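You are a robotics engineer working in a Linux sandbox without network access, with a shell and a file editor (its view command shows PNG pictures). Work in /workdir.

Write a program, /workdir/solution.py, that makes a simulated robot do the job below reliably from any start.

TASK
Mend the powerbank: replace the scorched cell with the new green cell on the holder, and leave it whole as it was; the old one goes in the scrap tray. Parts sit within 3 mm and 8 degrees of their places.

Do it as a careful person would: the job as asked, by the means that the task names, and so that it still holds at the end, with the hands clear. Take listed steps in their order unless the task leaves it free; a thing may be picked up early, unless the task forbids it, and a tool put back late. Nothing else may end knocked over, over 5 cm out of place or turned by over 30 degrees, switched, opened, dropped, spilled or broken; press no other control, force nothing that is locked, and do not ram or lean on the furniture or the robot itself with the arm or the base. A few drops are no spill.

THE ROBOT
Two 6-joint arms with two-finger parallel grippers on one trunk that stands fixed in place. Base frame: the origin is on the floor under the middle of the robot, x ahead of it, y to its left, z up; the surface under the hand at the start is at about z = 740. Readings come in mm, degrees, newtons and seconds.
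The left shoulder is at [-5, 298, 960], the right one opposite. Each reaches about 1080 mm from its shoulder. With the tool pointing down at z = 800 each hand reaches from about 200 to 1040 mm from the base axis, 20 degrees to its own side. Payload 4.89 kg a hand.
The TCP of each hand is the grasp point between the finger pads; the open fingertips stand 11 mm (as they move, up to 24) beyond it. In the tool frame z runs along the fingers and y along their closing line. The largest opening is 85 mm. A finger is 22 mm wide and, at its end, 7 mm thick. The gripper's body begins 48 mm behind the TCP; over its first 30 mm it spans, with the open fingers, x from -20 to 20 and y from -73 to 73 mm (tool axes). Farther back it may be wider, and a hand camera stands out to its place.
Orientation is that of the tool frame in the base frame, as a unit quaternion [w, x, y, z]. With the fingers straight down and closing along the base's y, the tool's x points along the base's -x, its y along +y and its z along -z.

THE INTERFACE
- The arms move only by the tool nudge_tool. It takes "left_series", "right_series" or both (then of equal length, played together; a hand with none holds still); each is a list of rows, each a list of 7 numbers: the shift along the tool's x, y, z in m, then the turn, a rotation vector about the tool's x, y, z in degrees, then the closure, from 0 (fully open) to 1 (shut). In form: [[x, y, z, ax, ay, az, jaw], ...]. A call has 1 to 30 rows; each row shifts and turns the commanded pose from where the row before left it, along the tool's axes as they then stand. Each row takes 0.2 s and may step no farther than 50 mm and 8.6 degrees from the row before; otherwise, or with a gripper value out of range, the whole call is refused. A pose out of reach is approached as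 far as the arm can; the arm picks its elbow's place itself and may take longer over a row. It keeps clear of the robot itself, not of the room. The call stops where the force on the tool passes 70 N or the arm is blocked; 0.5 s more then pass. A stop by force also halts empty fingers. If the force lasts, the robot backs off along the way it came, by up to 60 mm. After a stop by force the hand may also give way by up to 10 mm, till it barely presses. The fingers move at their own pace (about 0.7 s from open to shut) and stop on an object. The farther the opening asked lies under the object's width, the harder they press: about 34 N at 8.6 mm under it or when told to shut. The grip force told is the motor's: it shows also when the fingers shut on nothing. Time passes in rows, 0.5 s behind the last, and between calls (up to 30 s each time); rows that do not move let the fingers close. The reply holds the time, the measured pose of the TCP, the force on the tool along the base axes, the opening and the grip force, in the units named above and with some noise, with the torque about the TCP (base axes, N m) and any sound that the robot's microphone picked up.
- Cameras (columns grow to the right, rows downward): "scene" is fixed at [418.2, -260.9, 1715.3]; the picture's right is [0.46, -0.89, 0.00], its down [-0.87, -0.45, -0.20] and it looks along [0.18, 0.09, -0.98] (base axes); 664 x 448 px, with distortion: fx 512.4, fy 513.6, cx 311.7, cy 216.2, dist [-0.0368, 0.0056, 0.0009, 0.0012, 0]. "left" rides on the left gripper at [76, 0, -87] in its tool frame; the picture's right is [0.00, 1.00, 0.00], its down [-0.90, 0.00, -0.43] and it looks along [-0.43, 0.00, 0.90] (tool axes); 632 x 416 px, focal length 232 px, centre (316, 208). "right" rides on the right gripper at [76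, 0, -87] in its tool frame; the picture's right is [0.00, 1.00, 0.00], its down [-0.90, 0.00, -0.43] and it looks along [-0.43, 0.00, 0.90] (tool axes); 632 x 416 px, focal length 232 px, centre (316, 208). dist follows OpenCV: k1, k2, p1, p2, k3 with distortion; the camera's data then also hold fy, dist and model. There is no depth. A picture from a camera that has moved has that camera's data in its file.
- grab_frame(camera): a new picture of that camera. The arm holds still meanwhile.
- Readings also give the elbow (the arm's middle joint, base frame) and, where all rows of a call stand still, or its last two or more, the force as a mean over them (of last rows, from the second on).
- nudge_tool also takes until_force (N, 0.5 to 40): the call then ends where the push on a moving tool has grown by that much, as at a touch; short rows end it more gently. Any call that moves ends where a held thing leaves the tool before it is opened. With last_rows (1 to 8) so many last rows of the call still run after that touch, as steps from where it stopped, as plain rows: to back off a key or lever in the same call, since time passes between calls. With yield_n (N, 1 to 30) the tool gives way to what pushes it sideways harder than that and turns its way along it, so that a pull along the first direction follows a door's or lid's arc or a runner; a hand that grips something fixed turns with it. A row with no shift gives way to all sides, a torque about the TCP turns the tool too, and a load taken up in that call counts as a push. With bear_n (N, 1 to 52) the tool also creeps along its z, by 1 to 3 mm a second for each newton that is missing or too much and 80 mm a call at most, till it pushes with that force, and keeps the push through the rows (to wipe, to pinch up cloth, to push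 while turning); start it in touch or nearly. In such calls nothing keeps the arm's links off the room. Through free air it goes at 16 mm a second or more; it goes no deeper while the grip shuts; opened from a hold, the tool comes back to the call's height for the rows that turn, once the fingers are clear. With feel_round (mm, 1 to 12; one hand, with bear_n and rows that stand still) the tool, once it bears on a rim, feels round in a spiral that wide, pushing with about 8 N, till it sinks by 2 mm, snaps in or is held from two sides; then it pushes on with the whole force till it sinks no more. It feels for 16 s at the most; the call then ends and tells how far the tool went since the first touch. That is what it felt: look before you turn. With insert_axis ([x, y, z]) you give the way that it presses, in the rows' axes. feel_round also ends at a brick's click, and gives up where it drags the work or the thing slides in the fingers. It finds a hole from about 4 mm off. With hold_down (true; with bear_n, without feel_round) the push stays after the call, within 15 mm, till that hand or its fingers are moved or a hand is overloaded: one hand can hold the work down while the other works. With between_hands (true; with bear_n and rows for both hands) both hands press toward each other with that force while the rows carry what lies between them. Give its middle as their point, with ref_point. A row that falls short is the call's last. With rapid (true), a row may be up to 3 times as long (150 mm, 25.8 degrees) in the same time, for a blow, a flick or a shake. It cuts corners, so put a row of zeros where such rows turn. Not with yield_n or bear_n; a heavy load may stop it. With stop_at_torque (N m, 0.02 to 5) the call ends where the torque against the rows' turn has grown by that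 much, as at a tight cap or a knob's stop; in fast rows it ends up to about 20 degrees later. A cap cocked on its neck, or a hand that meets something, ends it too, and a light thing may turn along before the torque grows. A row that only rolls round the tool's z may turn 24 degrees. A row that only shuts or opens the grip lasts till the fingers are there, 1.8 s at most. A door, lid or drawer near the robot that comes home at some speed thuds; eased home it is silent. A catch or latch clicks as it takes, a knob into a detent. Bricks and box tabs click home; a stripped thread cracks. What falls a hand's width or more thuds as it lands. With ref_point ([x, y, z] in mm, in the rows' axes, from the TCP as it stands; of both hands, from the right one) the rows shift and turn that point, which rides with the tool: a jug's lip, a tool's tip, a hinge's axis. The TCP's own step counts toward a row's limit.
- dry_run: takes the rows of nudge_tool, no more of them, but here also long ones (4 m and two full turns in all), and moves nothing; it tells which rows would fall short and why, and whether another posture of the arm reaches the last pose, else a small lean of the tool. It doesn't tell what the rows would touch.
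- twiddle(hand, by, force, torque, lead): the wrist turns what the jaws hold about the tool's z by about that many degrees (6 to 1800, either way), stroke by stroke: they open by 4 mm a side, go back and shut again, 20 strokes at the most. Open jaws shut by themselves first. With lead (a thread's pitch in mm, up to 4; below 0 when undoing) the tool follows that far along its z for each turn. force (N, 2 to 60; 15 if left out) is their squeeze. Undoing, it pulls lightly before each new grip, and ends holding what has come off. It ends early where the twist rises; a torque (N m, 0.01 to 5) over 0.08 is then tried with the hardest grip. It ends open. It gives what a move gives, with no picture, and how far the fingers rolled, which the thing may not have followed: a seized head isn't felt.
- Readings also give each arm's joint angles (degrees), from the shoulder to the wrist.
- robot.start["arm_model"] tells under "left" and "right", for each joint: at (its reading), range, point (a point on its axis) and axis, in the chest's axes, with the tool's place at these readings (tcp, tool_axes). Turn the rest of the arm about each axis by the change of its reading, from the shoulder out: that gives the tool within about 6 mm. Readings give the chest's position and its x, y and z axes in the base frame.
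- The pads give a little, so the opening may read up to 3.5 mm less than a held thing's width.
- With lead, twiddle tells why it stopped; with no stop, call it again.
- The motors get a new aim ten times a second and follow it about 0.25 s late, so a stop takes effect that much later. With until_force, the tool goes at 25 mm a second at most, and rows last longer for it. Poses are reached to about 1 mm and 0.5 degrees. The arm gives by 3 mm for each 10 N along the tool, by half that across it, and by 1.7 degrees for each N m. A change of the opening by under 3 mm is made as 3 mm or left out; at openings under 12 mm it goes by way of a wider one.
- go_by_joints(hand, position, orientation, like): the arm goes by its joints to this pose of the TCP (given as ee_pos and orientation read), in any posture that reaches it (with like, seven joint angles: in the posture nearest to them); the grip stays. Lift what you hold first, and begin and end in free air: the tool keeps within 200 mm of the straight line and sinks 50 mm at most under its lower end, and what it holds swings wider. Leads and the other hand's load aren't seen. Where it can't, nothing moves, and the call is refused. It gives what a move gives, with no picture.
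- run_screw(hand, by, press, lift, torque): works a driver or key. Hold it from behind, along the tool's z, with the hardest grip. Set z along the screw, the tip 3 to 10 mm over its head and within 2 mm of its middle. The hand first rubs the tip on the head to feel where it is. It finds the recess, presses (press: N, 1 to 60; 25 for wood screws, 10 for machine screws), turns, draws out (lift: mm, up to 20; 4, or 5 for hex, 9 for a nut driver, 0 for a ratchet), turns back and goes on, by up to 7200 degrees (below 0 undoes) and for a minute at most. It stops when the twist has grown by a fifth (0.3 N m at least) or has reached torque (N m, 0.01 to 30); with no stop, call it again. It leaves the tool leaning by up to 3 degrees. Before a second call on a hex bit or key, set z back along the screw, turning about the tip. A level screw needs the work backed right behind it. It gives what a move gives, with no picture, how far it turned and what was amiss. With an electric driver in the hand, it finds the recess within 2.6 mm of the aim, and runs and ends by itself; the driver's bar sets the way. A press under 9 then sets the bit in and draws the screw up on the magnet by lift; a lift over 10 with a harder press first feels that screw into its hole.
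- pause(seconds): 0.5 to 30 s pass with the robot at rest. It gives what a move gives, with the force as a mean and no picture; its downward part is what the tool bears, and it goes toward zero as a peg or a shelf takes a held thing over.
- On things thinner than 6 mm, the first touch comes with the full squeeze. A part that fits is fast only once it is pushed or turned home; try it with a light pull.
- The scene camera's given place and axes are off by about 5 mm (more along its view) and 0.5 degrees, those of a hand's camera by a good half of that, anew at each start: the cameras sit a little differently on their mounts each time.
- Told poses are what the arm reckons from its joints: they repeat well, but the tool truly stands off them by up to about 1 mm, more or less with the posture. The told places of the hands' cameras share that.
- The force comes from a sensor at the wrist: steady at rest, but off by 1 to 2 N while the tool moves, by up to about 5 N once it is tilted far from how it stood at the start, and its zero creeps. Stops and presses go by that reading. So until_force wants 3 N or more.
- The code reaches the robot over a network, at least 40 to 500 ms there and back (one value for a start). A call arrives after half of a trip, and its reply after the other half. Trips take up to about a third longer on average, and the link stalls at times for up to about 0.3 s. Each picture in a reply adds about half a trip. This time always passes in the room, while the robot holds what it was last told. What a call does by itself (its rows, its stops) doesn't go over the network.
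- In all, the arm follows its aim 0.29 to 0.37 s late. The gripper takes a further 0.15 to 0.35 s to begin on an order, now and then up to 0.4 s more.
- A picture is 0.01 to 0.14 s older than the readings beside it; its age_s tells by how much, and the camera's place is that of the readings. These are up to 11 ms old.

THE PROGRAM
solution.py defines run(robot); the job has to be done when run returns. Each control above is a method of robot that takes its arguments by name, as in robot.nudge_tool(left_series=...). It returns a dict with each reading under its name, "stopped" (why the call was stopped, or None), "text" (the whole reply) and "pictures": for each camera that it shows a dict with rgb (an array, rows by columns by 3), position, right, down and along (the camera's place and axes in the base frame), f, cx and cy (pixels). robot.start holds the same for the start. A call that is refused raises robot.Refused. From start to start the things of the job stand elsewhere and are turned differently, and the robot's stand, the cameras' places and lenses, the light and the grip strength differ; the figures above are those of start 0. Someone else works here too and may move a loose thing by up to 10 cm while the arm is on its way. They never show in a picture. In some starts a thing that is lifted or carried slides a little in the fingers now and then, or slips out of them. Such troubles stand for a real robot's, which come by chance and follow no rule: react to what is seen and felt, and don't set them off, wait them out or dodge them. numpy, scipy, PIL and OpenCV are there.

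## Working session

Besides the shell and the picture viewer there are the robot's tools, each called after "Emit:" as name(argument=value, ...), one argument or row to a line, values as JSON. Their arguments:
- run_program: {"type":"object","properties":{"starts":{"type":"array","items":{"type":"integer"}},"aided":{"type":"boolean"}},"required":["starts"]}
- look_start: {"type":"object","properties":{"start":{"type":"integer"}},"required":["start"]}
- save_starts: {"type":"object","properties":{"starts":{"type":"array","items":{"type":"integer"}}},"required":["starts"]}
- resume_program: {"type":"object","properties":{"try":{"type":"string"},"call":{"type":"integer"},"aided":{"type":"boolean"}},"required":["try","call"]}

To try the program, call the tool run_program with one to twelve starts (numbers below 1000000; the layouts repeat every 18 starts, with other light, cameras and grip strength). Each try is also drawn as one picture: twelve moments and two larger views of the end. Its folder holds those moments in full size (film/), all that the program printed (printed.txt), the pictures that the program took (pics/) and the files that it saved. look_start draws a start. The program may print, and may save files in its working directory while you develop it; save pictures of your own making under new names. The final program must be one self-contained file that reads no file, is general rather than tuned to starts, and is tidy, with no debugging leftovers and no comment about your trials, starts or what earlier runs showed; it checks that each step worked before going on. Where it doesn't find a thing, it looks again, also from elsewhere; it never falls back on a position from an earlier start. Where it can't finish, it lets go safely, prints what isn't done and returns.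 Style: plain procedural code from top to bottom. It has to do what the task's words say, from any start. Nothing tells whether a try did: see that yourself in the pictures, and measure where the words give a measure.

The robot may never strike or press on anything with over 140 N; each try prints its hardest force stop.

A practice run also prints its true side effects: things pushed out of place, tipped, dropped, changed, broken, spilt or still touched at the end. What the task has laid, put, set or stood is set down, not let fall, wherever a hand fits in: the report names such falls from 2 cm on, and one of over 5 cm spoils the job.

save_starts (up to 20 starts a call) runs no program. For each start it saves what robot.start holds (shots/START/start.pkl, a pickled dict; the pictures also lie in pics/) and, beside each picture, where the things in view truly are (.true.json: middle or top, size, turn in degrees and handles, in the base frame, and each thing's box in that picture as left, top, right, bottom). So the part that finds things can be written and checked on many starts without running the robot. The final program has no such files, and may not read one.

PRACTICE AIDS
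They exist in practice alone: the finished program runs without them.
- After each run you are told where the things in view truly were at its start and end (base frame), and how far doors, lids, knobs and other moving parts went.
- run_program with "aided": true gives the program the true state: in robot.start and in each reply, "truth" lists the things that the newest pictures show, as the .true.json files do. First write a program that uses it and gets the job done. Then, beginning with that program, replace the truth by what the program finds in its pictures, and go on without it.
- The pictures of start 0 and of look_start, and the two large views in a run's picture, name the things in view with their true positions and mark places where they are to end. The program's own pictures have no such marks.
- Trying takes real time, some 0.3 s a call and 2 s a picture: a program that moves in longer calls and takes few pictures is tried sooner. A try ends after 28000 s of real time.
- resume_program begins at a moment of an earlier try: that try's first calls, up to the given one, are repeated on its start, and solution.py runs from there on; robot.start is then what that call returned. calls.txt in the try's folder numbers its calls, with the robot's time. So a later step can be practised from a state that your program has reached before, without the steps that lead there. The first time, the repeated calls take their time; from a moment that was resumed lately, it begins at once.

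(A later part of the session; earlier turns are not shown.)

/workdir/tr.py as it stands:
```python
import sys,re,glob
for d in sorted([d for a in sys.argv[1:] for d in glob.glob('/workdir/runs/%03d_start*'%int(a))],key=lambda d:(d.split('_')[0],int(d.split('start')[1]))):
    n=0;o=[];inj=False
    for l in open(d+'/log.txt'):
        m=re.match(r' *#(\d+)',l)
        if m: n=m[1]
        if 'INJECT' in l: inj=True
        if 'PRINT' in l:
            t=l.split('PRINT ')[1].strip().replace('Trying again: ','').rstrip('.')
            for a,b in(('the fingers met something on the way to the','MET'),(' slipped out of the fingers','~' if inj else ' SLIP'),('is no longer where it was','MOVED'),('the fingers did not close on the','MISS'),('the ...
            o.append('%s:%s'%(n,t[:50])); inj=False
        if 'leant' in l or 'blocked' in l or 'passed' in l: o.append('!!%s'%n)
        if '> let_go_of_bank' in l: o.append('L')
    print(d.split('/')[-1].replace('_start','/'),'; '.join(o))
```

```bash
cd /workdir && cat src/10_geometry.py src/20_vision.py
```

```text
"""Mend the powerbank.

The left hand holds the bank by its display block. The right hand takes off the lid and
the cell clamp, lays the scorched cell in the scrap tray, puts the new cell in with its
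red end to the display, and presses the clamp and the lid home again.

Lengths are in mm and angles in degrees. A pose is a 4 x 4 matrix. The bank's own x runs
from the display to the far end of the lid; a cell's x runs away from its red end.
"""
from itertools import product

import cv2
import numpy as np
from scipy import ndimage
from scipy.spatial.transform import Rotation

TABLE = 740.0
ATTEMPTS = 10

state = {}


class Trouble(Exception):
    """A step did not work out."""


# ---------------------------------------------------------------- poses

def pose(x=0.0, y=0.0, z=0.0, yaw=0.0, pitch=0.0, roll=0.0):
    result = np.eye(4)
    result[:3, :3] = Rotation.from_euler("ZYX", [yaw, pitch, roll], degrees=True).as_matrix()
    result[:3, 3] = x, y, z
    return result


def inverse(frame):
    return np.linalg.inv(frame)


def apply(frame, points):
    return np.asarray(points, float) @ frame[:3, :3].T + frame[:3, 3]


def wrap(angle):
    return (angle + 180.0) % 360.0 - 180.0


def yaw_of(frame):
    return np.degrees(np.arctan2(frame[1, 0], frame[0, 0]))


def lean_of(frame):
    """The angle between a frame's z and the vertical."""
    return np.degrees(np.arccos(np.clip(frame[2, 2], -1, 1)))


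def distance(a, b):
    return np.linalg.norm(a[:3, 3] - b[:3, 3])


def turn_between(a, b):
    return Rotation.from_matrix(a[:3, :3].T @ b[:3, :3]).as_rotvec(degrees=True)


def at_height(frame, height):
    return pose(z=TABLE + height - frame[2, 3]) @ frame


def height_of(frame):
    return frame[2, 3] - TABLE


def on_table(frame):
    return pose(*frame[:2, 3], TABLE, yaw_of(frame))


DOWN = pose(roll=180)


# ---------------------------------------------------------------- shapes

def rounded(x0, x1, half_width, radius):
    """The outline of a rectangle with rounded corners, anticlockwise."""
    y = half_width - radius
    corners = [(x1 - radius, y), (x0 + radius, y), (x0 + radius, -y), (x1 - radius, -y)]
    arc = np.radians([0, 30, 60, 90] if radius else [0])
    return [(cx + radius * np.cos(a + i * np.pi / 2), cy + radius * np.sin(a + i * np.pi / 2))
            for i, (cx, cy) in enumerate(corners) for a in arc]


def prism(outline, low, high, side, top, bottom=None, frame=np.eye(4)):
    """The faces of an upright prism, each as its corners and its colour."""
    under = apply(frame, [(x, y, low) for x, y in outline])
    over = apply(frame, [(x, y, high) for x, y in outline])
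    walls = [(np.array([under[i - 1], under[i], over[i], over[i - 1]]), side)
             for i in range(len(outline))]
    return walls + [(over, top), (under[::-1], bottom)]


def shape(faces):
    """Faces, drawn in their order, with points along the edges between them."""
    normals = np.array([np.cross(c[1] - c[0], c[2] - c[1]) for c, _ in faces])
    owner = {(tuple(c[i - 1]), tuple(c[i])): k for k, (c, _) in enumerate(faces) for i in range(len(c))}
    points, tangents, inner, outer = [], [], [], []
    for (a, b), k in owner.items():
        edge = np.subtract(b, a)
        count = int(np.ceil(np.linalg.norm(edge) / 2.5)) if faces[k][1] else 0
        for i in range(count):
            points.append(a + edge * (i + 0.5) / count)
            tangents.append(edge / np.linalg.norm(edge))
            inner.append(k)
            outer.append(owner[b, a])
    return {"corners": np.vstack([c for c, _ in faces]),
            "starts": np.cumsum([0] + [len(c) for c, _ in faces]),
            "colours": np.array([colour or 0 for _, colour in faces]), "normals": normals,
            "points": np.array(points), "tangents": np.array(tangents),
            "inner": np.array(inner), "outer": np.array(outer)}


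def cell_faces(colour, frame=np.eye(4)):
    """A cell with its red band and its two metal ends."""
    angles = np.radians(np.arange(0, 360, 15))
    circle = np.column_stack([np.cos(angles), np.sin(angles)])
    pieces = [(9 * circle, -21.5, 32.5, colour, colour), (9 * circle, -32.5, -31.51, colour, None, colour),
              (9.1 * circle, -31.5, -21.5, RED, None),
              (6.7 * circle, 32.5, 32.7, None, METAL), (4.2 * circle, -33, -32.5, None, None, METAL)]
    return [face for piece in pieces for face in prism(*piece, frame=frame @ pose(pitch=90))]


MAT, BLUE, GREEN, RED, ORANGE, BROWN, WHITE, BLACK, METAL, SLEEVE, INSIDE = range(1, 12)

BLOCK_FACES = (prism(rounded(-64, -30, 30, 5), 0, 30, None, WHITE)
               + prism(rounded(-57, -37, 15, 1.5), 30, 30.2, None, BLACK))
SHUT_LID_FACES = [(corners, colour if corners[:, 0].max() > -26 else None)
                  for corners, colour in prism(rounded(-30, 64, 30, 5), 6, 30, BLUE, BLUE)]
BASE_FACES = (prism(rounded(-30, 64, 30, 5), 0, 6, None, WHITE)
              + prism(rounded(-26, 60, 26, 0), 0, 6, None, INSIDE))
SHAPES = {
    "bank": shape(SHUT_LID_FACES + BLOCK_FACES),
    "open bank": shape(BASE_FACES + cell_faces(SLEEVE, pose(17, -14, 11.5))
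                       + cell_faces(SLEEVE, pose(17, 14, 11.5)) + BLOCK_FACES),
    "case": shape(BASE_FACES + BLOCK_FACES),
    "lid": shape(prism(rounded(-47, 47, 30, 5), -12, 12, BLUE, BLUE, BLUE)),
    "clamp": shape(prism(rounded(-6, 6, 2.25, 0), -12, 7, ORANGE, ORANGE, ORANGE)
                   + prism(rounded(-8, 8, 26, 0), 6, 12, ORANGE, ORANGE, ORANGE)),
    "new cell": shape(cell_faces(GREEN)),
    "good cell": shape(cell_faces(GREEN)),
    "old cell": shape(cell_faces(BROWN)),
    "tray": shape(prism(rounded(-60, 60, 55, 10), 0, 28, RED, RED)),
}
MAIN_COLOUR = {"bank": BLUE, "open bank": BLACK, "lid": BLUE, "clamp": ORANGE, "tray": RED,
               "new cell": GREEN, "good cell": GREEN, "old cell": BROWN}
BANKS = ("bank", "open bank")
CELLS = ("new cell", "good cell", "old cell")
SEATED = ("lid", "clamp") + CELLS

# The ways in which each thing can lie on the table.
RESTS = {"bank": [pose()], "open bank": [pose()], "tray": [pose()], "lid": [pose(z=12)],
         "clamp": [pose(z=12), pose(z=10.9, roll=-37), pose(z=8, pitch=90), pose(z=12, roll=180)],
         **{name: [pose(z=9)] for name in CELLS}}


# ---------------------------------------------------------------- pictures

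MAT_TINT = np.array([0.64, 1.0, 1.18])


def hue_saturation_value(rgb):
    return cv2.split(cv2.cvtColor(rgb.astype(np.float32), cv2.COLOR_RGB2HSV))


def closed(mask, size):
    disc = cv2.getStructuringElement(cv2.MORPH_ELLIPSE, (size, size))
    return cv2.morphologyEx(mask.astype(np.uint8), cv2.MORPH_CLOSE, disc) > 0


def opened(mask, size):
    return ~closed(~mask, size)


def hull_mask(size, places):
    hull = cv2.convexHull(np.round(places).astype(np.int32))
    return cv2.fillConvexPoly(np.zeros(size, np.uint8), hull, 1) > 0


def together_with(mask, extra):
    """A mask and those extra patches, such as sheen or shade, that are the lesser part of the same thing."""
    patches, count = ndimage.label(closed(mask | extra, 3))
    shares = np.bincount(patches[mask], minlength=count + 1) / np.maximum(np.bincount(patches.ravel()), 1)
    return mask | (shares[patches] > 0.45)


def colour_masks(rgb):
    """Where each colour shows, once the camera's cast is taken out by the tint of the mat."""
    smooth = cv2.GaussianBlur(rgb, (0, 0), 0.7) + 1.0
    hue, saturation, value = hue_saturation_value(smooth)
    matlike = (hue > 175) & (hue < 211) & (saturation > 0.25) & (saturation < 0.68) & (value > 30)
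    level = 90.0
    if matlike.sum() > 2000:
        tint = np.median(smooth[matlike] / smooth[matlike][:, 1:2], axis=0)
        hue, saturation, value = hue_saturation_value(smooth * MAT_TINT / tint)
        level = np.median(value[matlike])
    hue = (hue + 40) % 360 - 40

    def band(low, high, least_saturation, least_value):
        return (hue > low) & (hue <= high) & (saturation > least_saturation) & (value > least_value)

    mat = band(182, 209, 0.34, 12)
    blue = band(210, 240, 0.5, 12) | band(211, 232, 0.33, 1.1 * level)
    orange = together_with(band(12, 42, 0.68, 25) | band(12, 42, 0.35, 1.5 * level), band(0, 13, 0.6, 10))
    whiteness = value * (1 - saturation)
    around = cv2.morphologyEx(whiteness, cv2.MORPH_CLOSE, np.ones((55, 55), np.uint8))
    framed = (whiteness < 0.72 * around) & (around > 0.9 * level)
    green = closed(band(115, 175, 0.3, 14), 5)
    white = (saturation < 0.25) & (value > 0.8 * level) & ~framed
    brown = together_with(closed(opened(band(12, 55, 0.22, 8) & ~band(12, 42, 0.74, 50), 3), 7), white)
    return {MAT: mat, BLUE: blue, GREEN: green, BROWN: brown, WHITE: white, ORANGE: closed(orange, 3),
            RED: closed(band(-25, 11, 0.42, 16), 3),
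            BLACK: closed(opened(framed & ~mat & ~blue, 2), 15) & framed,
            METAL: saturation < 0.3, SLEEVE: green | brown, INSIDE: ~mat & ~white}


def make_view(picture):
    """A picture with its camera as a pose (x right, y down, z along) and its colour masks."""
    axes = np.column_stack([picture["right"], picture["down"], picture["along"]])
    camera = pose(*picture["position"])
    camera[:3, :3] = Rotation.from_matrix(axes).as_matrix()
    rgb = np.asarray(picture["rgb"], np.float32)
    return {"rgb": rgb, "masks": colour_masks(rgb), "told": camera, "camera": camera,
            "focal": picture["f"], "centre": np.array([picture["cx"], picture["cy"]]) - 0.5}


def pixels(view, points):
    """Where points given in the camera's frame show in its picture."""
    return points[..., :2] / np.maximum(points[..., 2:], 1.0) * view["focal"] + view["centre"]


def project(view, points):
    return pixels(view, apply(inverse(view["camera"]), points))


def point_under(view, pixel, height):
    """The point at a height over the table that shows at a pixel."""
    camera = view["camera"]
    ray = camera[:3, :3] @ np.append((pixel - view["centre"]) / view["focal"], 1.0)
    return camera[:3, 3] + ray * (TABLE + height - camera[2, 3]) / min(ray[2], -1e-3)


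def sample(image, places):
    places = np.clip(places, -1e4, 1e4).astype(np.float32)
    return cv2.remap(image.astype(np.float32), places[..., 0], places[..., 1], cv2.INTER_LINEAR)


def facing(model, relative):
    eye = inverse(relative)[:3, 3]
    return ((eye - model["corners"][model["starts"][:-1]]) * model["normals"]).sum(1) > 0


def draw(view, model, relative):
    """The colours that a shape would show at a pose relative to the camera."""
    canvas = np.zeros(view["rgb"].shape[:2], np.uint8)
    corners = np.clip(pixels(view, apply(relative, model["corners"])), -2e3, 2e3)
    corners = np.round(corners * 16).astype(np.int32)
    for k in np.flatnonzero(model["colours"] * facing(model, relative)):
        cv2.fillConvexPoly(canvas, corners[model["starts"][k]:model["starts"][k + 1]],
                           int(model["colours"][k]), shift=4)
    return canvas


def silhouette(view, name, place):
    return hull_mask(view["rgb"].shape[:2], project(view, apply(place, SHAPES[name]["corners"])))


def outline(view, model, relative):
    """The points where a shape's colours end, with their pixels, outward normals and colours."""
    shown = model["colours"] * facing(model, relative)
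    colours = shown[model["inner"]]
    keep = (colours > 0) & (colours != shown[model["outer"]])
    points, colours = model["points"][keep], colours[keep]
    places = pixels(view, apply(relative, points))
    along = pixels(view, apply(relative, points + 0.1 * model["tangents"][keep])) - places
    normals = along[:, ::-1] * [-1, 1] / (np.linalg.norm(along, axis=1, keepdims=True) + 1e-9)
    canvas = draw(view, model, relative)
    limit = np.array(canvas.shape[::-1]) - 1
    inside, outside = (np.clip(np.round(places + step * normals), 0, limit).astype(int) for step in (-2, 2))
    keep = ((canvas[inside[:, 1], inside[:, 0]] == colours) & (canvas[outside[:, 1], outside[:, 0]] != colours)
            & (places > 4).all(1) & (places < limit - 4).all(1))
    return points[keep], places[keep], normals[keep], colours[keep]


def match_edges(view, model, relative, reach):
    """For each outline point, the nearest end of its colour across the outline, if there is one."""
    points, places, normals, colours = outline(view, model, relative)
    if not len(points):
        return points, places, normals
    steps = np.arange(-reach - 3, reach + 3.1, 0.5)
    lines = places[:, None] + steps[:, None] * normals[:, None]
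    profile = np.zeros(lines.shape[:2])
    for colour in np.unique(colours):
        profile[colours == colour] = sample(view["masks"][colour], lines[colours == colour])
    fall = ndimage.correlate1d(profile, np.r_[np.ones(5), 0, -np.ones(5)] / 5, axis=1)[:, 6:-6]
    best = np.argmax(fall - 0.2 * np.abs(steps[6:-6]) / max(reach, 6), axis=1)
    found = fall[np.arange(len(best)), best] > 0.6
    offset = steps[6:-6][best]
    for _ in range(2):
        across = offset[:, None] + np.arange(-2.5, 2.6, 0.5)
        shades = sample(view["rgb"], places[:, None] + across[..., None] * normals[:, None])
        beyond = shades[:, -2:].mean(1, keepdims=True)
        contrast = shades[:, :2].mean(1, keepdims=True) - beyond
        strength = (contrast ** 2).sum(2)
        share = np.clip(((shades - beyond) * contrast).sum(2) / (strength + 1e-6), 0, 1)
        offset = offset + np.where(strength[:, 0] > 200, 0.5 * share.sum(1) - 2.75, 0)
    return points[found], (places + offset[:, None] * normals)[found], normals[found]


def adjust(views, model, relatives, spread, reaches):
    """The unknowns that lay a shape's outline on the pictures' edges.

    relatives(unknowns) gives the shape's pose relative to each view's camera; spread tells
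    how far from zero each unknown is likely to be.
    """
    spread = np.asarray(spread, float)
    scaled = np.zeros(len(spread))

    def misses(values, matches):
        return np.concatenate([((pixels(view, apply(relative, points)) - edges) * normals).sum(1)
                               for view, relative, (points, edges, normals)
                               in zip(views, relatives(values * spread), matches)])

    for reach in reaches:
        matches = [match_edges(view, model, relative, reach)
                   for view, relative in zip(views, relatives(scaled * spread))]
        miss = misses(scaled, matches)
        slope = np.column_stack([(misses(scaled + 1e-3 * unit, matches) - miss) / 1e-3
                                 for unit in np.eye(len(spread))])
        step = np.zeros(len(spread))
        for _ in range(6):
            weighted = slope.T * 0.5 / (1 + ((miss + slope @ step) / (0.25 * reach)) ** 2)
            step = -np.linalg.solve(weighted @ slope + np.eye(len(spread)), weighted @ miss + scaled)
        scaled += step
    return scaled * spread


def refine(views, name, guess, spread, reaches=(10, 6, 4, 3, 2)):
    """A thing's pose near a guess; spread is for x, y, z, yaw, pitch and roll in level axes."""
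    level = pose(*guess[:3, 3], yaw_of(guess))
    lying = inverse(level) @ guess
    seen = [inverse(view["camera"]) @ level for view in views]
    change = adjust(views, SHAPES[name], lambda v: [s @ pose(*v) @ lying for s in seen], spread, reaches)
    place = level @ pose(*change) @ lying
    if name in CELLS:
        return pose(*place[:3, 3], yaw_of(place), -np.degrees(np.arcsin(place[2, 0])))
    return place


def likeness(view, name, place):
    """From 0 to 1, how well a picture agrees with a thing lying at a pose."""
    canvas = draw(view, SHAPES[name], inverse(view["camera"]) @ place)
    x, y, width, height = cv2.boundingRect(canvas)
    if width * height < 30:
        return 0.0
    window = np.s_[max(y - 6, 0):y + height + 6, max(x - 6, 0):x + width + 6]
    canvas = canvas[window]
    colours, areas = np.unique(canvas[canvas > 0], return_counts=True)
    filled = [view["masks"][colour][window][canvas == colour].mean() for colour in colours]
    gap = cv2.distanceTransform((canvas == 0).astype(np.uint8), cv2.DIST_L2, 3)
    fringe = view["masks"][MAIN_COLOUR[name]][window][(gap > 1.5) & (gap < 5)]
    overflow = fringe.mean() if fringe.size and MAIN_COLOUR[name] != BLACK else 0.0
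    return np.average(filled, weights=np.sqrt(areas)) - overflow


def mean_likeness(views, name, place):
    return np.mean([likeness(view, name, place) for view in views])


def candidates(views, name, lifts):
    """Rough poses of a thing, a few for each patch of its colour that lies on or near the mat."""
    view, model, colour = views[0], SHAPES[name], MAIN_COLOUR[name]
    own = model["points"][model["colours"][model["inner"]] == colour]
    extent = np.sort(np.ptp(own, axis=0))
    own_middle = [(own[:, 0].min() + own[:, 0].max()) / 2, 0, own[:, 2].mean()]
    mask = opened(view["masks"][colour], 3).astype(np.uint8)
    _, _, sizes, centres = cv2.connectedComponentsWithStats(mask)
    found = []
    for area, centre in zip(sizes[1:, cv2.CC_STAT_AREA], centres[1:]):
        point = point_under(view, centre, 15)
        scale = apply(inverse(view["camera"]), point)[2] / view["focal"]
        on_leaflet = point[0] > state["mat"][1][0] + 35
        if on_leaflet or off_mat(point) > 130 or not 0.12 < area * scale ** 2 / (extent[1] * extent[2]) < 4:
            continue
        for rest in RESTS[name]:
            guesses = []
            for height, yaw in product(lifts, range(-180, 180, 15)):
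                turned = pose(z=height, yaw=yaw) @ rest
                middle = apply(turned, own_middle)
                guesses.append(pose(*(point_under(view, centre, middle[2]) - middle)) @ turned)
            found += sorted(guesses, key=lambda guess: mean_likeness(views, name, guess))[-3:]
    return found


def search(views, name, others=()):
    """The likeliest pose of a thing in some pictures, and its likeness. It is none of the others.

    A part may lie flat on the table or, where two pictures show that clearly, on another thing.
    """
    def fit(guesses, spread, doubt):
        for guess in guesses:
            place = refine(views, name, guess, spread, reaches=(14, 14, 10, 10, 6, 4, 3, 2))
            score = mean_likeness(views, name, place) - doubt - 0.002 * off_mat(place[:3, 3])
            if score > best["score"] and all(distance(place, other) > 10 for other in others):
                best.update(place=place, score=score)

    best = {"place": None, "score": -1.0}
    last_seen = [state["places"][name]] if name in state["places"] and name not in SEATED else []
    if views:
        fit(candidates(views, name, [0]) + last_seen, [10, 10, 1, 15, 0.3, 0.3], 0.0)
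    if len(views) > 1 and name in SEATED and best["place"] is not None:
        loose = [10, 10, 8, 15, 15, 15]
        fit(candidates(views, name, [3, 12, 21, 30]), loose, 0.05)
        tilts = [pose(roll=roll) for roll in (-45, -22, 22, 45)] + [pose(pitch=pitch) for pitch in (-25, 25)]
        fit([best["place"] @ tilt for tilt in tilts], loose, 0.05)
        raised = refine(views, name, best["place"], [10, 10, 8, 15, 0.3, 0.3], reaches=(6, 4, 3, 2))
        if height_of(raised) > height_of(best["place"]) + 2.5:
            best["place"] = raised
    return best["place"], best["score"]
```

```bash
cd /workdir && python3 tr.py 019; cat dev/slip.py; cat lg.sh; ls runs runs/019* | head -50
```

```text
019/19 L; 62:lid~; 83:lid~; 105:clamp~; 132:clamp~; 161:old cell~; L; 195:old cell~; 225:old cell~; 257:old cell~; 273:old cell MOVED; 300:MET old cell; L; 404:new cell~; 422:new cell~; 444:new cell~; 469:new cell~; 484:MET new cell; 624:lid~; 646:lid~; L; 703:OK; L
019/22 L; 62:lid~; 84:clamp~; 127:old cell~; 149:old cell MOVED; 180:old cell~; 204:MET old cell; 233:old cell~; 261:old cell~; 330:new cell~; 357:new cell is nowhere to be seen; 375:new cell SLIP; 403:new cell is nowhere to be seen; 434:new cell is nowhere to be seen; 461:new cell is nowhere to be seen; 496:MISS new cell; 497:load is slipping from fingers; 522:new cell SLIP; 540:MISS new cell; 541:load is slipping from fingers; 577:MISS new cell; 578:Stopped: load is slipping from fingers. Not done: ; L
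019/24 L; 47:lid~; 114:new cell~; 138:clamp~; 158:clamp~; 211:clamp is not home in its seat; 259:lid~; 281:lid~; L; 320:OK; L
019/26 L; 78:clamp~; 108:old cell~; 128:MISS new cell; 147:new cell SLIP; 166:new cell~; L; 192:new cell~; L; 231:new cell~; 273:new cell~; 285:MET new cell; L; 310:new cell SLIP; L; 359:new cell SLIP; 405:clamp SLIP; 426:clamp~; 446:clamp~; 537:lid~; 561:lid~; L; 617:OK; L

# ======== DEV: injected slips ========
import zlib as _z
_SL={'rng':None,'left':None}
_nudge=nudge
_carry=carry_over
def carry_over(place,*a,**k):
    if _SL['rng'] is None:
        _SL['rng']=np.random.default_rng(_z.crc32(np.asarray(state['robot'].start['pictures']['scene']['rgb']).tobytes()))
        _SL['left']={}
    n=state['load']['name']
    _SL['arm']= _SL['left'].setdefault((n,state['side']),4 if n in CELLS else 2)>0 and _SL['rng'].random()<0.85
    try: return _carry(place,*a,**k)
    finally: _SL['arm']=False
def nudge(hand,rows,**o):
    if _SL.get('arm') and hand=='right' and state['load'] and len(rows)>2:
        _SL['arm']=False; L=state['load']; _SL['left'][L['name'],state['side']]-=1
        k=int(_SL['rng'].integers(0,len(rows))); rr=list(rows[:k+3])
        j=float(np.clip(1-(L['width']+8)/85,0,1))
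        _log('INJECT slip',L['name'],k,len(rows))
        state['robot'].nudge_tool(right_series=[[float(v) for v in r]+[1.0 if i<k else j] for i,r in enumerate(rr)])
        state['reply']=state['robot'].nudge_tool(right_series=[[0,0,0,0,0,0,j]])
        state['reply']=state['robot'].nudge_tool(right_series=[[0,0,-0.02,0,0,0,j]])
        state['aims'].pop('right')
        return _nudge(hand,[np.zeros(6)])
    return _nudge(hand,rows,**o)
ATTEMPTS=13
#!/bin/sh
# lg.sh run start [from] [to] [truthname]
f=/workdir/runs/$(printf %03d $1)_start$2/log.txt
awk -v a=${3:-0} -v b=${4:-99999} '{ if (match($0,/^ *#[0-9]+/)) { s=substr($0,RSTART,RLENGTH); gsub(/[ #]/,"",s); n=s+0 } if (n>=a && n<=b) print }' $f | python3 -c "
import sys,re
k='$5'
for l in sys.stdin:
    l=l.strip()
    m=re.match(r'(#\d+ pic \w+)(.*)',l)
    if m:
        if not k: continue
        l=m[1]+''.join(x for x in m[2].split(';') if re.search(k,x))
    if l.startswith(('state','> hold_bank','= locate','> in_hand','> sits','> still','= choose_grip')): continue
    l=re.sub(r'\] \[\(.*?\)\] ->','] ->',l); l=re.sub(r'cell \[\(.*?\)\] ->','cell ->',l); l=re.sub(r'stopped in row \d+ \(\w+ hand\): ','',l).replace('-0.0','0').replace('.0 ',' ').replace(', ',' ')
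    print(re.sub(r'^(#\d+) [\d.]+',r'\1',l)[:200])
"
runs:
002_start0
003_start0
004_start0
005_start0
006_start0
008_start0
009_start0
010_start0
011_start1
011_start2
011_start3
011_start4
011_start5
011_start6
012_start1
012_start2
012_start3
012_start4
013_start5
013_start6
013_start7
013_start8
014_start10
014_start11
014_start12
014_start13
014_start9
015_start10
015_start14
015_start15
015_start16
015_start17
016_start18
016_start20
016_start21
016_start23
017_start18
017_start20
017_start21
017_start23
018_start18
018_start21
018_start23
019_start19
019_start22
019_start24
019_start26

runs/019_start19:
```

```bash
cd /workdir && ./lg.sh 19 26 115 166 greence; ls runs/019_start26 | head -20
```

```text
#115 r (803.9 -368.7 844.1 179.9 0 0.5) F [0.3 -0.1 -0.3] w 85.1 0.1
#116 pic right greence[816 -242 751] -100 6 greence[624 -152 749] -81 0
#117 r (804 -439.5 844.9 179.9 0.1 0.1) F [-0.2 -0.3 -0.4] w 85.1 0.1
#118 pic right greence[816 -243 751] -100 6 greence[624 -152 749] -81 0
= search [v116,v118] old cell -> [(810.5 -398.1 749.1 68 0 0.0),0.78]
> persist put_in new cell
> fetch new cell
> locate new cell
= search [v110] new cell -> [(623.8 -150.3 749 -81.4 0 0),0.71]
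#119 r (638.9 -114.9 845 179.9 0.1 0.5) F [0.1 -0.2 -0.3] w 85.1 0.1
#120 pic right greence[816 -243 751] -100 6 greence[624 -152 749] -81 0
#121 r (638.4 -185.1 844.8 179.9 0 -0.3) F [-0.1 0.0 -0.4] w 85.1 0.0
#122 pic right greence[816 -243 751] -100 6 greence[624 -152 749] -81 0
= search [v120,v122] new cell -> [(623.6 -150.6 749.7 -81 0 0.0),0.84]
> pick_up new cell (623.6 -150.6 749.7 -81 0 0.0) G(623.6 -150.6 768.7 -81 0 0) w18 o27 c0
#123 r (624.4 -149.9 815.5 -80.7 0.2 -0.5) F [-0.1 0.0 -0.2] w 85.1 0.0
#124 pic right greence[816 -242 751] -100 6 greence[624 -152 749] -81 0
~ refine new cell [v124] d (0.4 0.2 0 -0.3 0 0) like 0.74
= still_there -> (623.8 -151 749.7 -81.2 0 0)
#125 r (624.3 -149.9 815.5 -80.9 0.2 -0.5) F [-0.1 -0.5 -0.6] w 26.8 0.1
#126 r (623.6 -150.7 792.5 -81.4 -0.3 0.1) F [-0.2 -0.1 0.2] w 26.8 0.1
#127 r (623.6 -150.9 768.6 -81.4 -0.3 0.1) F [0.0 -0.8 -0.1] w 26.8 0.2
#128 r (623.6 -150.9 768.6 -81.4 -0.3 0.1) F [-0.2 -0.6 -0.1] w 0 19.8
PRINT Trying again: the fingers did not close on the new cell.
> empty_hand
#129 r (623.8 -150.9 820.2 -81.4 -0.2 0.1) F [0.2 -0.1 -0.6] w 0 20.2
#130 r (710.8 -301.1 1049.4 -180 -0.1 -0.2) F [-0.6 -0.3 -0.5] w 0 20.3
#131 pic right greence[816 -242 751] -100 7 greence[638 -98 749] -82 60
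> fetch new cell
> locate new cell
#132 r (638.1 -115.6 845 180 0.1 -0.1) F [-0.2 -0.5 -0.2] w 85.1 0.1
#133 pic right greence[816 -242 751] -100 7 greence[638 -98 749] -82 60
#134 r (638.4 -185.2 845.2 180 0.1 -0.3) F [0.4 -0.5 -0.2] w 85.1 0.1
#135 pic right greence[816 -242 751] -100 7 greence[638 -98 749] -82 60
= search [v133,v135] new cell -> [(637.3 -95.9 749.7 -81.8 0 0),0.81]
#136 r (653.1 -61.6 845.6 180 0 0) F [0.3 -0.2 0.2] w 85.1 0.1
#137 pic right greence[816 -242 751] -100 7 greence[638 -98 749] -82 60
#138 r (652.1 -130.8 845.2 180 0 0.1) F [-0.4 -0.2 -0.4] w 85.1 0.0
#139 pic right greence[816 -242 751] -100 7 greence[638 -98 749] -82 60
= search [v137,v139] new cell -> [(637.3 -95.8 750 -81.8 0 0),0.85]
> pick_up new cell (637.3 -95.8 750 -81.8 0 0) G(637.3 -95.8 769 -81.8 0 0) w18 o27 c0
#140 r (637.6 -95.4 815.6 -81.6 -0.2 0) F [-0.1 -0.3 -0.3] w 85.1 0.0
#141 pic right greence[816 -242 751] -100 7 greence[638 -98 749] -82 60
~ refine new cell [v141] d (0.5 0.1 0 0 0 0) like 0.72
= still_there -> (637.5 -96.3 750 -81.9 0 0.0)
#142 r (637.6 -95.4 815.4 -81.9 -0.2 0) F [-0.4 -0.4 -0.5] w 26.8 0.1
#143 r (637.9 -96.4 793.4 -81.9 -0.2 0) F [0.4 0.0 -0.2] w 26.8 0.1
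#144 r (638 -96.3 769.3 -81.9 -0.2 0) F [0.3 0.2 0.0] w 26.8 0.1
#145 r (638 -96.4 769.3 -81.9 0.3 0.0) F [0.3 -0.5 0.0] w 17.6 24.5
#146 r (638 -96.2 778.8 -81.9 0.3 0.0) F [0.0 0.1 -1.1] w 17.6 24.3
#147 r (637.4 -96.6 803.2 -81.9 0.3 0.0) F [-0.3 -0.2 0.1] w 0 20.1 the held thing left the tool; the commanded pose is now the measured one
PRINT Trying again: the new cell slipped out of the fingers.
> empty_hand
#148 r (637.5 -96.3 820 -81.9 0.3 0.0) F [0.4 -0.3 -0.6] w 0 20.3
#149 r (710 -301.3 1049.7 179.7 0 -0.1) F [0.0 0.0 -0.8] w 0 20.2
#150 pic right greence[816 -242 751] -100 8 greence[638 -98 749] -81 63
> fetch new cell
> locate new cell
#151 r (652.4 -63.1 844.8 179.8 -0.2 0.1) F [-0.1 -0.3 -0.5] w 85.1 0.1
#152 pic right greence[816 -242 751] -100 9 greence[638 -98 749] -81 63
#153 r (652.3 -131.8 844.7 -179.7 0.3 0.0) F [0.3 0.2 -0.9] w 85.1 0.1
#154 pic right greence[816 -243 751] -100 9 greence[638 -98 749] -81 63
= search [v152,v154] new cell -> [(637.8 -96 750 -81.2 0 0.0),0.85]
> pick_up new cell (637.8 -96 750 -81.2 0 0.0) G(637.8 -95.9 769 -81.2 0 0) w18 o22 c6
#155 r (637.8 -96.2 815.1 -80.8 0 0.0) F [0.2 -0.3 -0.7] w 85.1 0.1
#156 pic right greence[817 -242 751] -100 9 greence[638 -98 749] -81 63
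~ refine new cell [v156] d (0.3 0.3 0 -0.1 0 0) like 0.73
= still_there -> (638.1 -96.2 750 -81.3 0 0.0)
#157 r (637.9 -96.2 815 -80.9 0 0.0) F [0.0 0.0 -0.3] w 21.6 0.1
#158 r (637.7 -96.2 792.7 -81.4 -0.1 -0.1) F [0.0 -0.6 0.0] w 21.6 0.1
#159 r (638.6 -95.9 768.8 -81.4 -0.1 -0.1) F [0.3 -0.1 -0.1] w 21.6 0.1
#160 r (638.6 -95.9 768.8 -81.4 0.1 -0.1) F [0.3 0.1 0.4] w 18 25.2
#161 r (638.5 -96.1 778.5 -81.4 -0.1 -0.1) F [0.8 -0.3 -1.2] w 18 24.7
#162 r (638.3 -96.4 807.8 -81.4 -0.1 -0.1) F [0.2 0.3 -1.3] w 18 24.7
INJECT slip new cell 2 9
#163 r (720 -173.4 808 -91.6 0.3 2.7) F [-0.3 -0.1 -0.5] w 26.5 0.0
#164 r (720 -173.4 808 -91.6 0.3 2.8) F [0.0 -0.4 -0.3] w 26.5 0.1
#165 r (719 -173.9 827.7 -91.6 0.3 2.8) F [0.6 -0.1 -1.0] w 26.8 0.0
#166 r (719 -173.9 827.7 -91.6 0.3 2.8) F [0.2 -0.3 -1.0] w 0 20.2
PRINT Trying again: the new cell slipped out of the fingers.
> empty_hand
calls.txt
film
film.png
log.txt
pics
printed.txt
solution.py
state.pkl
```

```bash
cd /workdir && ./lg.sh 19 26 270 412 'greence|cellcla' | grep -v '^#[0-9]* pic' | cut -c1-170 | grep -v 'w 85' | head -150
```

```text
#270 r (764.8 -226.1 807.5 -100.1 0.4 4.2) F [0.4 0.2 -0.6] w 25.6 0.0
#271 r (764.5 -226 807.5 -100.1 0.3 4.3) F [0.2 0.2 -0.8] w 25.6 0.1
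#272 r (763 -225.2 827.4 -100.1 0.3 4.3) F [0.9 -0.2 -1.1] w 25.6 0.1
#273 r (763 -225.3 827.5 -100.1 0.3 4.3) F [0.7 0.2 -0.3] w 0 20.1
PRINT Trying again: the new cell slipped out of the fingers.
> empty_hand
#274 r (709.9 -300.5 1049.7 180 0.2 0) F [0.7 -0.3 -1.2] w 0 20.3
> fetch new cell
> locate new cell
= search [v277,v279] new cell -> [(765.2 -210.7 749.7 -95.7 0 0.0),0.76]
> pick_up new cell (765.2 -210.7 749.7 -95.7 0 0.0) G(762.2 -210.4 768.5 -95.7 0 9.0) w18 o27 c9
~ refine new cell [v281] d (0.1 -0.4 0 -0.2 0 0) like 0.74
= still_there -> (764.8 -210.8 749.7 -95.9 0 0.0)
#282 r (757.7 -210.2 815.8 -95.5 0 9.1) F [0.5 -0.5 -0.5] w 27.2 0.0
#283 r (757.7 -210.3 791.8 -96 -0.1 9.0) F [0.4 -0.1 -0.5] w 27.2 0.1
#284 r (761 -210.6 772.3 -96 -0.1 9.0) F [-0.4 0.3 0.2] w 27.2 0.1 TOUCH
#285 r (758.7 -210.4 787.5 -96 -0.1 9.0) F [0.0 0.0 -0.5] w 27.2 0.1
PRINT Trying again: the fingers met something on the way to the new cell.
> empty_hand
#286 r (758.7 -210.3 820.2 -96 -0.1 9.0) F [-0.2 -0.4 -1.1] w 27.2 0.1
#287 r (710.5 -301.5 1050 179.9 0.1 0.1) F [0.4 -0.4 -0.6] w 27.2 0.1
~ refine new cell [v290,v291] d (-0.9 -1.5 -0.3 1.2 -0.4 0.0) like 0.15 0.20
= sits -> False
> fetch new cell
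> locate new cell
= search [v293,v295] new cell -> [(764.9 -210.8 749.5 -95.7 0 0),0.76]
> pick_up new cell (764.9 -210.8 749.5 -95.7 0 0) G(760 -210.3 762 174.3 0 0.0) w65 o72 c84
> let_go_of_bank
#298 l (816 -165.4 762.9 -100.3 -55.2 0.1) F [2.3 0.2 -0.5] w 77.9 0.0
#299 l (821.7 -136.7 783.3 -100.3 -55.2 0.1) F [2.0 0.3 -0.7] w 77.9 0.0
#300 l (821.3 -137 849.5 -100.3 -55.1 0.2) F [1.9 0.4 -1.0] w 77.9 0.1
#301 l (470.1 231 989.2 -100.2 -55.1 0.4) F [1.8 -0.2 -0.9] w 77.9 0.0
~ refine new cell [v303] d (-0.1 0.3 0 -0.2 0 0) like 0.86
= still_there -> (765.2 -210.7 749.5 -95.9 0 0.0)
#304 r (760 -210.3 814.6 174.4 0.1 0) F [0.4 -0.3 -0.4] w 72.4 0.1
#305 r (760.2 -210.2 786.3 173.9 0 0) F [0.9 -0.7 -0.4] w 72.4 0.2
#306 r (759.8 -210.3 762.1 173.9 0.1 0) F [0.3 -0.4 0.0] w 72.4 0.0
#307 r (759.8 -210.3 762.4 173.9 0.1 0) F [0.6 -0.4 -0.2] w 64.8 24.6
#308 r (760.1 -210 772.4 173.9 0.1 0) F [0.5 -0.4 -1.4] w 64.8 24.5
#309 r (759.5 -210.3 801.8 173.9 0 0) F [0.6 -0.7 -1.3] w 65.2 0.3
> set_aside
= choose_spot new cell -> (614 -156 749 -100 0 0.0)
#310 r (753.6 -208 802.5 173.9 0.2 0) F [0.6 -0.2 -0.4] w 11.5 1.7 the held thing left the tool; the commanded pose is now the measured one
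PRINT Trying again: the new cell slipped out of the fingers.
> empty_hand
#311 r (753.9 -208.3 819.9 173.9 0.2 0) F [0.6 -0.4 -1.1] w 0 18.2
#312 r (709.4 -301.4 1049.5 -179.8 -0.2 -0.1) F [0.4 -1.0 -0.9] w 0 18.0
> let_go_of_bank
> locate open bank
= search [v315,v317] open bank [] -> [(804.9 -221.9 740.8 -100.3 -0.2 0.1),0.67]
> make_room (804.9 -221.9 740 -100.3 0 0.0)
> shift_bank (804.9 -221.9 740 -100.3 0 0.0) (817 -137 740 -90 0 0.0)
~ refine open bank [v321] d (0.1 0.5 0 0.3 0 0.0) like 0.70
= still_there -> (805.4 -222.1 740 -100 0 0.0)
#322 r (812.7 -176.5 819.5 -100.2 -0.3 -0.2) F [0.7 -0.6 -0.2] w 76 0.0
#323 r (813 -175.5 765.9 -100.2 0.3 0.1) F [0.6 -0.3 -0.1] w 76 0.1
#324 r (813 -175.3 765.8 -100.3 0.4 0.0) F [0.3 -0.1 -0.5] w 59.9 24.7
#325 r (812.8 -175.4 775.9 -100.3 0.4 0.0) F [0.1 0.1 -1.8] w 59.9 24.8
#326 r (812.7 -175.3 805.4 -100.3 0.4 0.0) F [0.5 0.1 -1.6] w 59.9 24.1
#327 r (817 -89.6 805.6 -90.2 0 0.0) F [0.6 -0.5 -1.9] w 59.9 24.3
> set_down (817 -137 740 -90 0 0.0)
#328 r (817 -89.6 772.4 -90.2 0.1 0.1) F [0.2 -0.1 -1.2] w 59.9 25.0
#329 r (817.5 -89.3 766 -90.2 0.1 0.1) F [0.4 -0.4 0.5] w 59.9 24.7 TOUCH
#330 r (817.5 -89.3 766 -90.2 0.1 0.1) F [0.2 -0.2 -0.3] w 72.4 0.0
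#331 r (816.8 -89.7 789.6 -90.2 0.1 0.1) F [0.3 0.3 -0.8] w 72.4 0.0
> locate open bank
#332 r (816.4 -89.6 814.7 -90.2 0.1 0.1) F [0.9 0.1 -1.1] w 72.4 0.1
= search [v334,v336] open bank [] -> [(817.2 -136.4 740.8 -89.8 -0.2 0.1),0.68]
= make_room -> (817.2 -136.4 740 -89.8 0 0.0)
#338 l (816 -51.6 849.9 -90.1 -54.7 0.1) F [2.2 0.1 0.2] w 77.9 0.1
#339 l (817.2 -51.3 783 -90.3 -55.2 0.3) F [2.2 0.2 0.2] w 77.9 0.1
~ refine open bank [v340] d (0.2 0.6 0 0.1 0 0.0) like 0.68
= still_there -> (817.8 -136.7 740 -89.7 0 0.0)
#341 l (817.3 -79.9 763.4 -89.8 -55.1 0.2) F [2.2 0.4 -0.1] w 77.9 0.1
#342 l (817.2 -80 763.4 -89.6 -55.1 0) F [2.0 0.4 -0.1] w 59.9 25.0
~ refine open bank [v343,v345] d (0.4 0.2 0 0.4 0 0) like 0.69 0.69
> fetch new cell
> locate new cell
= search [v349,v351] new cell -> [(754.7 -209.1 749.8 -96.8 0 0.0),0.85]
> pick_up new cell (754.7 -209.1 749.8 -96.8 0 0.0) G(754.7 -209.1 768.9 -96.8 0 0) w18 o27 c0
~ refine new cell [v353] d (0.3 0 0 -0.1 0 0) like 0.75
= still_there -> (754.7 -209.4 749.8 -96.8 0 0.0)
#354 r (754.5 -209.2 815.7 -97 -0.4 -0.1) F [0.8 0.1 -0.7] w 26.8 0.0
#355 r (754.5 -209.4 792.8 -97 0 -0.2) F [0.4 -0.2 -0.4] w 26.8 0.1
#356 r (754.4 -209.4 768.3 -97 0 -0.2) F [0.4 0.2 -0.4] w 26.8 0.1
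#357 r (754.6 -209.3 768.8 -96.8 0.2 0) F [0.5 0.2 -0.4] w 18 24.8
#358 r (754.3 -209.6 778.7 -96.8 0.2 0) F [0.5 -0.2 -1.2] w 15.1 24.9
#359 r (754.3 -209.3 793.3 -96.8 0.2 0) F [0.5 0.0 -1.1] w 0 20 the held thing left the tool; the commanded pose is now the measured one
PRINT Trying again: the new cell slipped out of the fingers.
> empty_hand
#360 r (754.6 -209.3 819.7 -96.8 0.2 0) F [-0.1 -0.2 -0.6] w 0 19.9
#361 r (709.5 -301.6 1049.4 -179.9 0.2 0.0) F [0.7 -0.1 -0.4] w 0 20.2
> fetch new cell
> locate new cell
#363 r (769.1 -174.4 844.4 -179.8 0.1 0.2) F [0.0 0.2 0.0] w 84.8 0.0
#365 r (769.2 -244.9 844.9 -179.9 0.2 0.0) F [0.3 0.1 -0.8] w 84.8 0.0
= search [v364,v366] new cell -> [(775.7 -211.8 749.7 -95.9 -0.1 0.0),0.84]
> pick_up new cell (775.7 -211.8 749.7 -95.9 -0.1 0.0) G(778.7 -212.1 768.5 -95.9 -0.1 -9.0) w18 o27 c10
#367 r (782.2 -212.4 815.2 -96 -0.2 -9.1) F [0.3 0.1 -0.7] w 84.8 0.1
~ refine new cell [v368] d (0.3 0.6 0 0.1 0 0.0) like 0.74
= still_there -> (776.3 -212.2 749.7 -95.8 -0.1 0.0)
#369 r (782.4 -212.6 814.9 -96.1 -0.1 -9.2) F [0.4 -0.1 -0.4] w 27.2 0.2
#370 r (782.9 -212.5 792.3 -96.1 -0.1 -9.2) F [1.0 -0.2 -0.4] w 27.2 0.1
#371 r (779.2 -212.4 768 -95.5 0 -9.2) F [0.8 -0.4 -0.1] w 27.2 0.1
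#372 r (779.2 -212.4 768.1 -95.5 -0.1 -9.3) F [0.6 -0.5 -0.1] w 18 24.9
#373 r (779.2 -212.4 778.4 -95.5 0 -9.2) F [0.7 0.1 -1.2] w 18 24.9
#374 r (779.1 -212.3 807.5 -95.5 0 -9.2) F [0.7 -0.1 -1.2] w 18 25.1
#375 r (800.8 -153.5 807.7 -89.4 -0.1 4.9) F [0.0 0.4 -0.7] w 18 24.7
~ held new cell like 0.68 max 0.68
= in_hand -> (0.8 -0.1 19.2 0.2 -1 -180.0)
#378 r (801 -153.2 792.1 -89.4 -1 5.0) F [0.4 -0.1 -0.7] w 18 25.0
~ held new cell like 0.72 max 0.72
= in_hand -> (0.7 -0.2 18.7 0.1 -1.1 -180.0)
#381 r (801 -153.2 792.3 -89.4 -1 5.0) F [0.5 0.0 -0.4] w 18 24.6
#382 r (802 -153 773.4 -89.4 -1 5.0) F [0.2 0.2 1.0] w 18 24.9 TOUCH
#383 r (801 -153.3 773.6 -89.4 -1 5.0) F [0.0 0.3 -0.6] w 20.3 0.0
#384 r (798.8 -152.7 796.4 -89.4 -1 5.0) F [0.2 0.0 -0.7] w 20.3 0.1
#385 r (798.8 -152.6 814.8 -89.4 -1 5.0) F [0.6 0.5 -0.4] w 20.3 0.1
#386 r (817.7 -153.7 825.1 -89.4 -0.3 0) F [0.2 0.4 -0.6] w 84.8 0.0
~ refine new cell [v387,v388] d (-0.3 -0.5 1 0.2 -0.3 0.0) like 0.72 0.82
= sits -> True
> persist put_in good cell
#389 r (817.7 -153.7 825.1 -89.4 -0.3 0) F [0.2 -0.1 -0.6] w 84.8 0.1
~ refine good cell [v390,v391] d (-0.3 0.6 1 0 0.2 0.0) like 0.75 0.82
= sits -> True
> persist put_in clamp
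> fetch clamp
> locate clamp
#392 r (715.4 -119.6 845.2 -179.8 0 0.1) F [0.4 -0.2 -0.5] w 84.8 0.1
#394 r (715.3 -188.1 845.6 -179.8 0.1 -0.1) F [0.5 0.0 -1.1] w 84.8 0.0
= search [v393,v395] clamp [] -> [(705.3 -165.1 747.6 24.2 89.9 171.0),0.84]
#396 r (709.3 -301.9 1048.9 179.7 0 -0.1) F [0.8 -0.4 -0.8] w 84.8 0.1
> pick_up clamp (705.3 -165.1 747.6 24.2 89.9 171.0) G(712 -160.7 768 -146.8 0.1 0.0) w4.5 o16 c96
#398 r (711.9 -160.1 815.2 -146.9 0 0) F [-0.2 -0.3 -0.4] w 84.8 0.0
~ refine clamp [v399] d (0 0 0.3 0 0 0.3) like 0.82
= still_there -> (705 -165.2 747.6 23.9 89.9 171.0)
#400 r (712 -160.5 815.6 -147 0.1 -0.1) F [0.0 -0.2 -0.2] w 16 0.1
#401 r (711.5 -160.6 791.8 -147 0.1 -0.1) F [0.7 0.0 -0.1] w 16 0.0
#402 r (711.4 -160.7 768.3 -147 0.1 -0.1) F [0.5 -0.4 -0.2] w 16 0.0
#403 r (711.4 -160.7 768.4 -147 0.1 -0.1) F [0.6 -0.3 0.6] w 4.3 21.9
#404 r (711.6 -160.5 778.4 -147 0.1 -0.1) F [0.3 0.4 -1.0] w 4.3 21.5
#405 r (711.5 -160.6 809 -147 0.1 -0.1) F [0.6 0.4 -0.6] w 0 19.6 the held thing left the tool; the commanded pose is now the measured one
PRINT Trying again: the clamp slipped out of the fingers.
> empty_hand
#406 r (711.3 -160.6 819.8 -147 0.1 -0.1) F [0.8 0.2 -0.9] w 0 19.7
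#407 r (709.2 -302 1049.8 179.8 0 0) F [0.5 -0.4 -0.8] w 0 19.9
> fetch clamp
> locate clamp
#409 r (719.5 -129.2 845.3 179.9 0.1 0.3) F [0.4 0.1 -0.2] w 84.8 0.0
#411 r (720.6 -199.8 844.9 -179.5 0.2 -0.3) F [0.5 -0.3 -0.4] w 84.8 0.1
```

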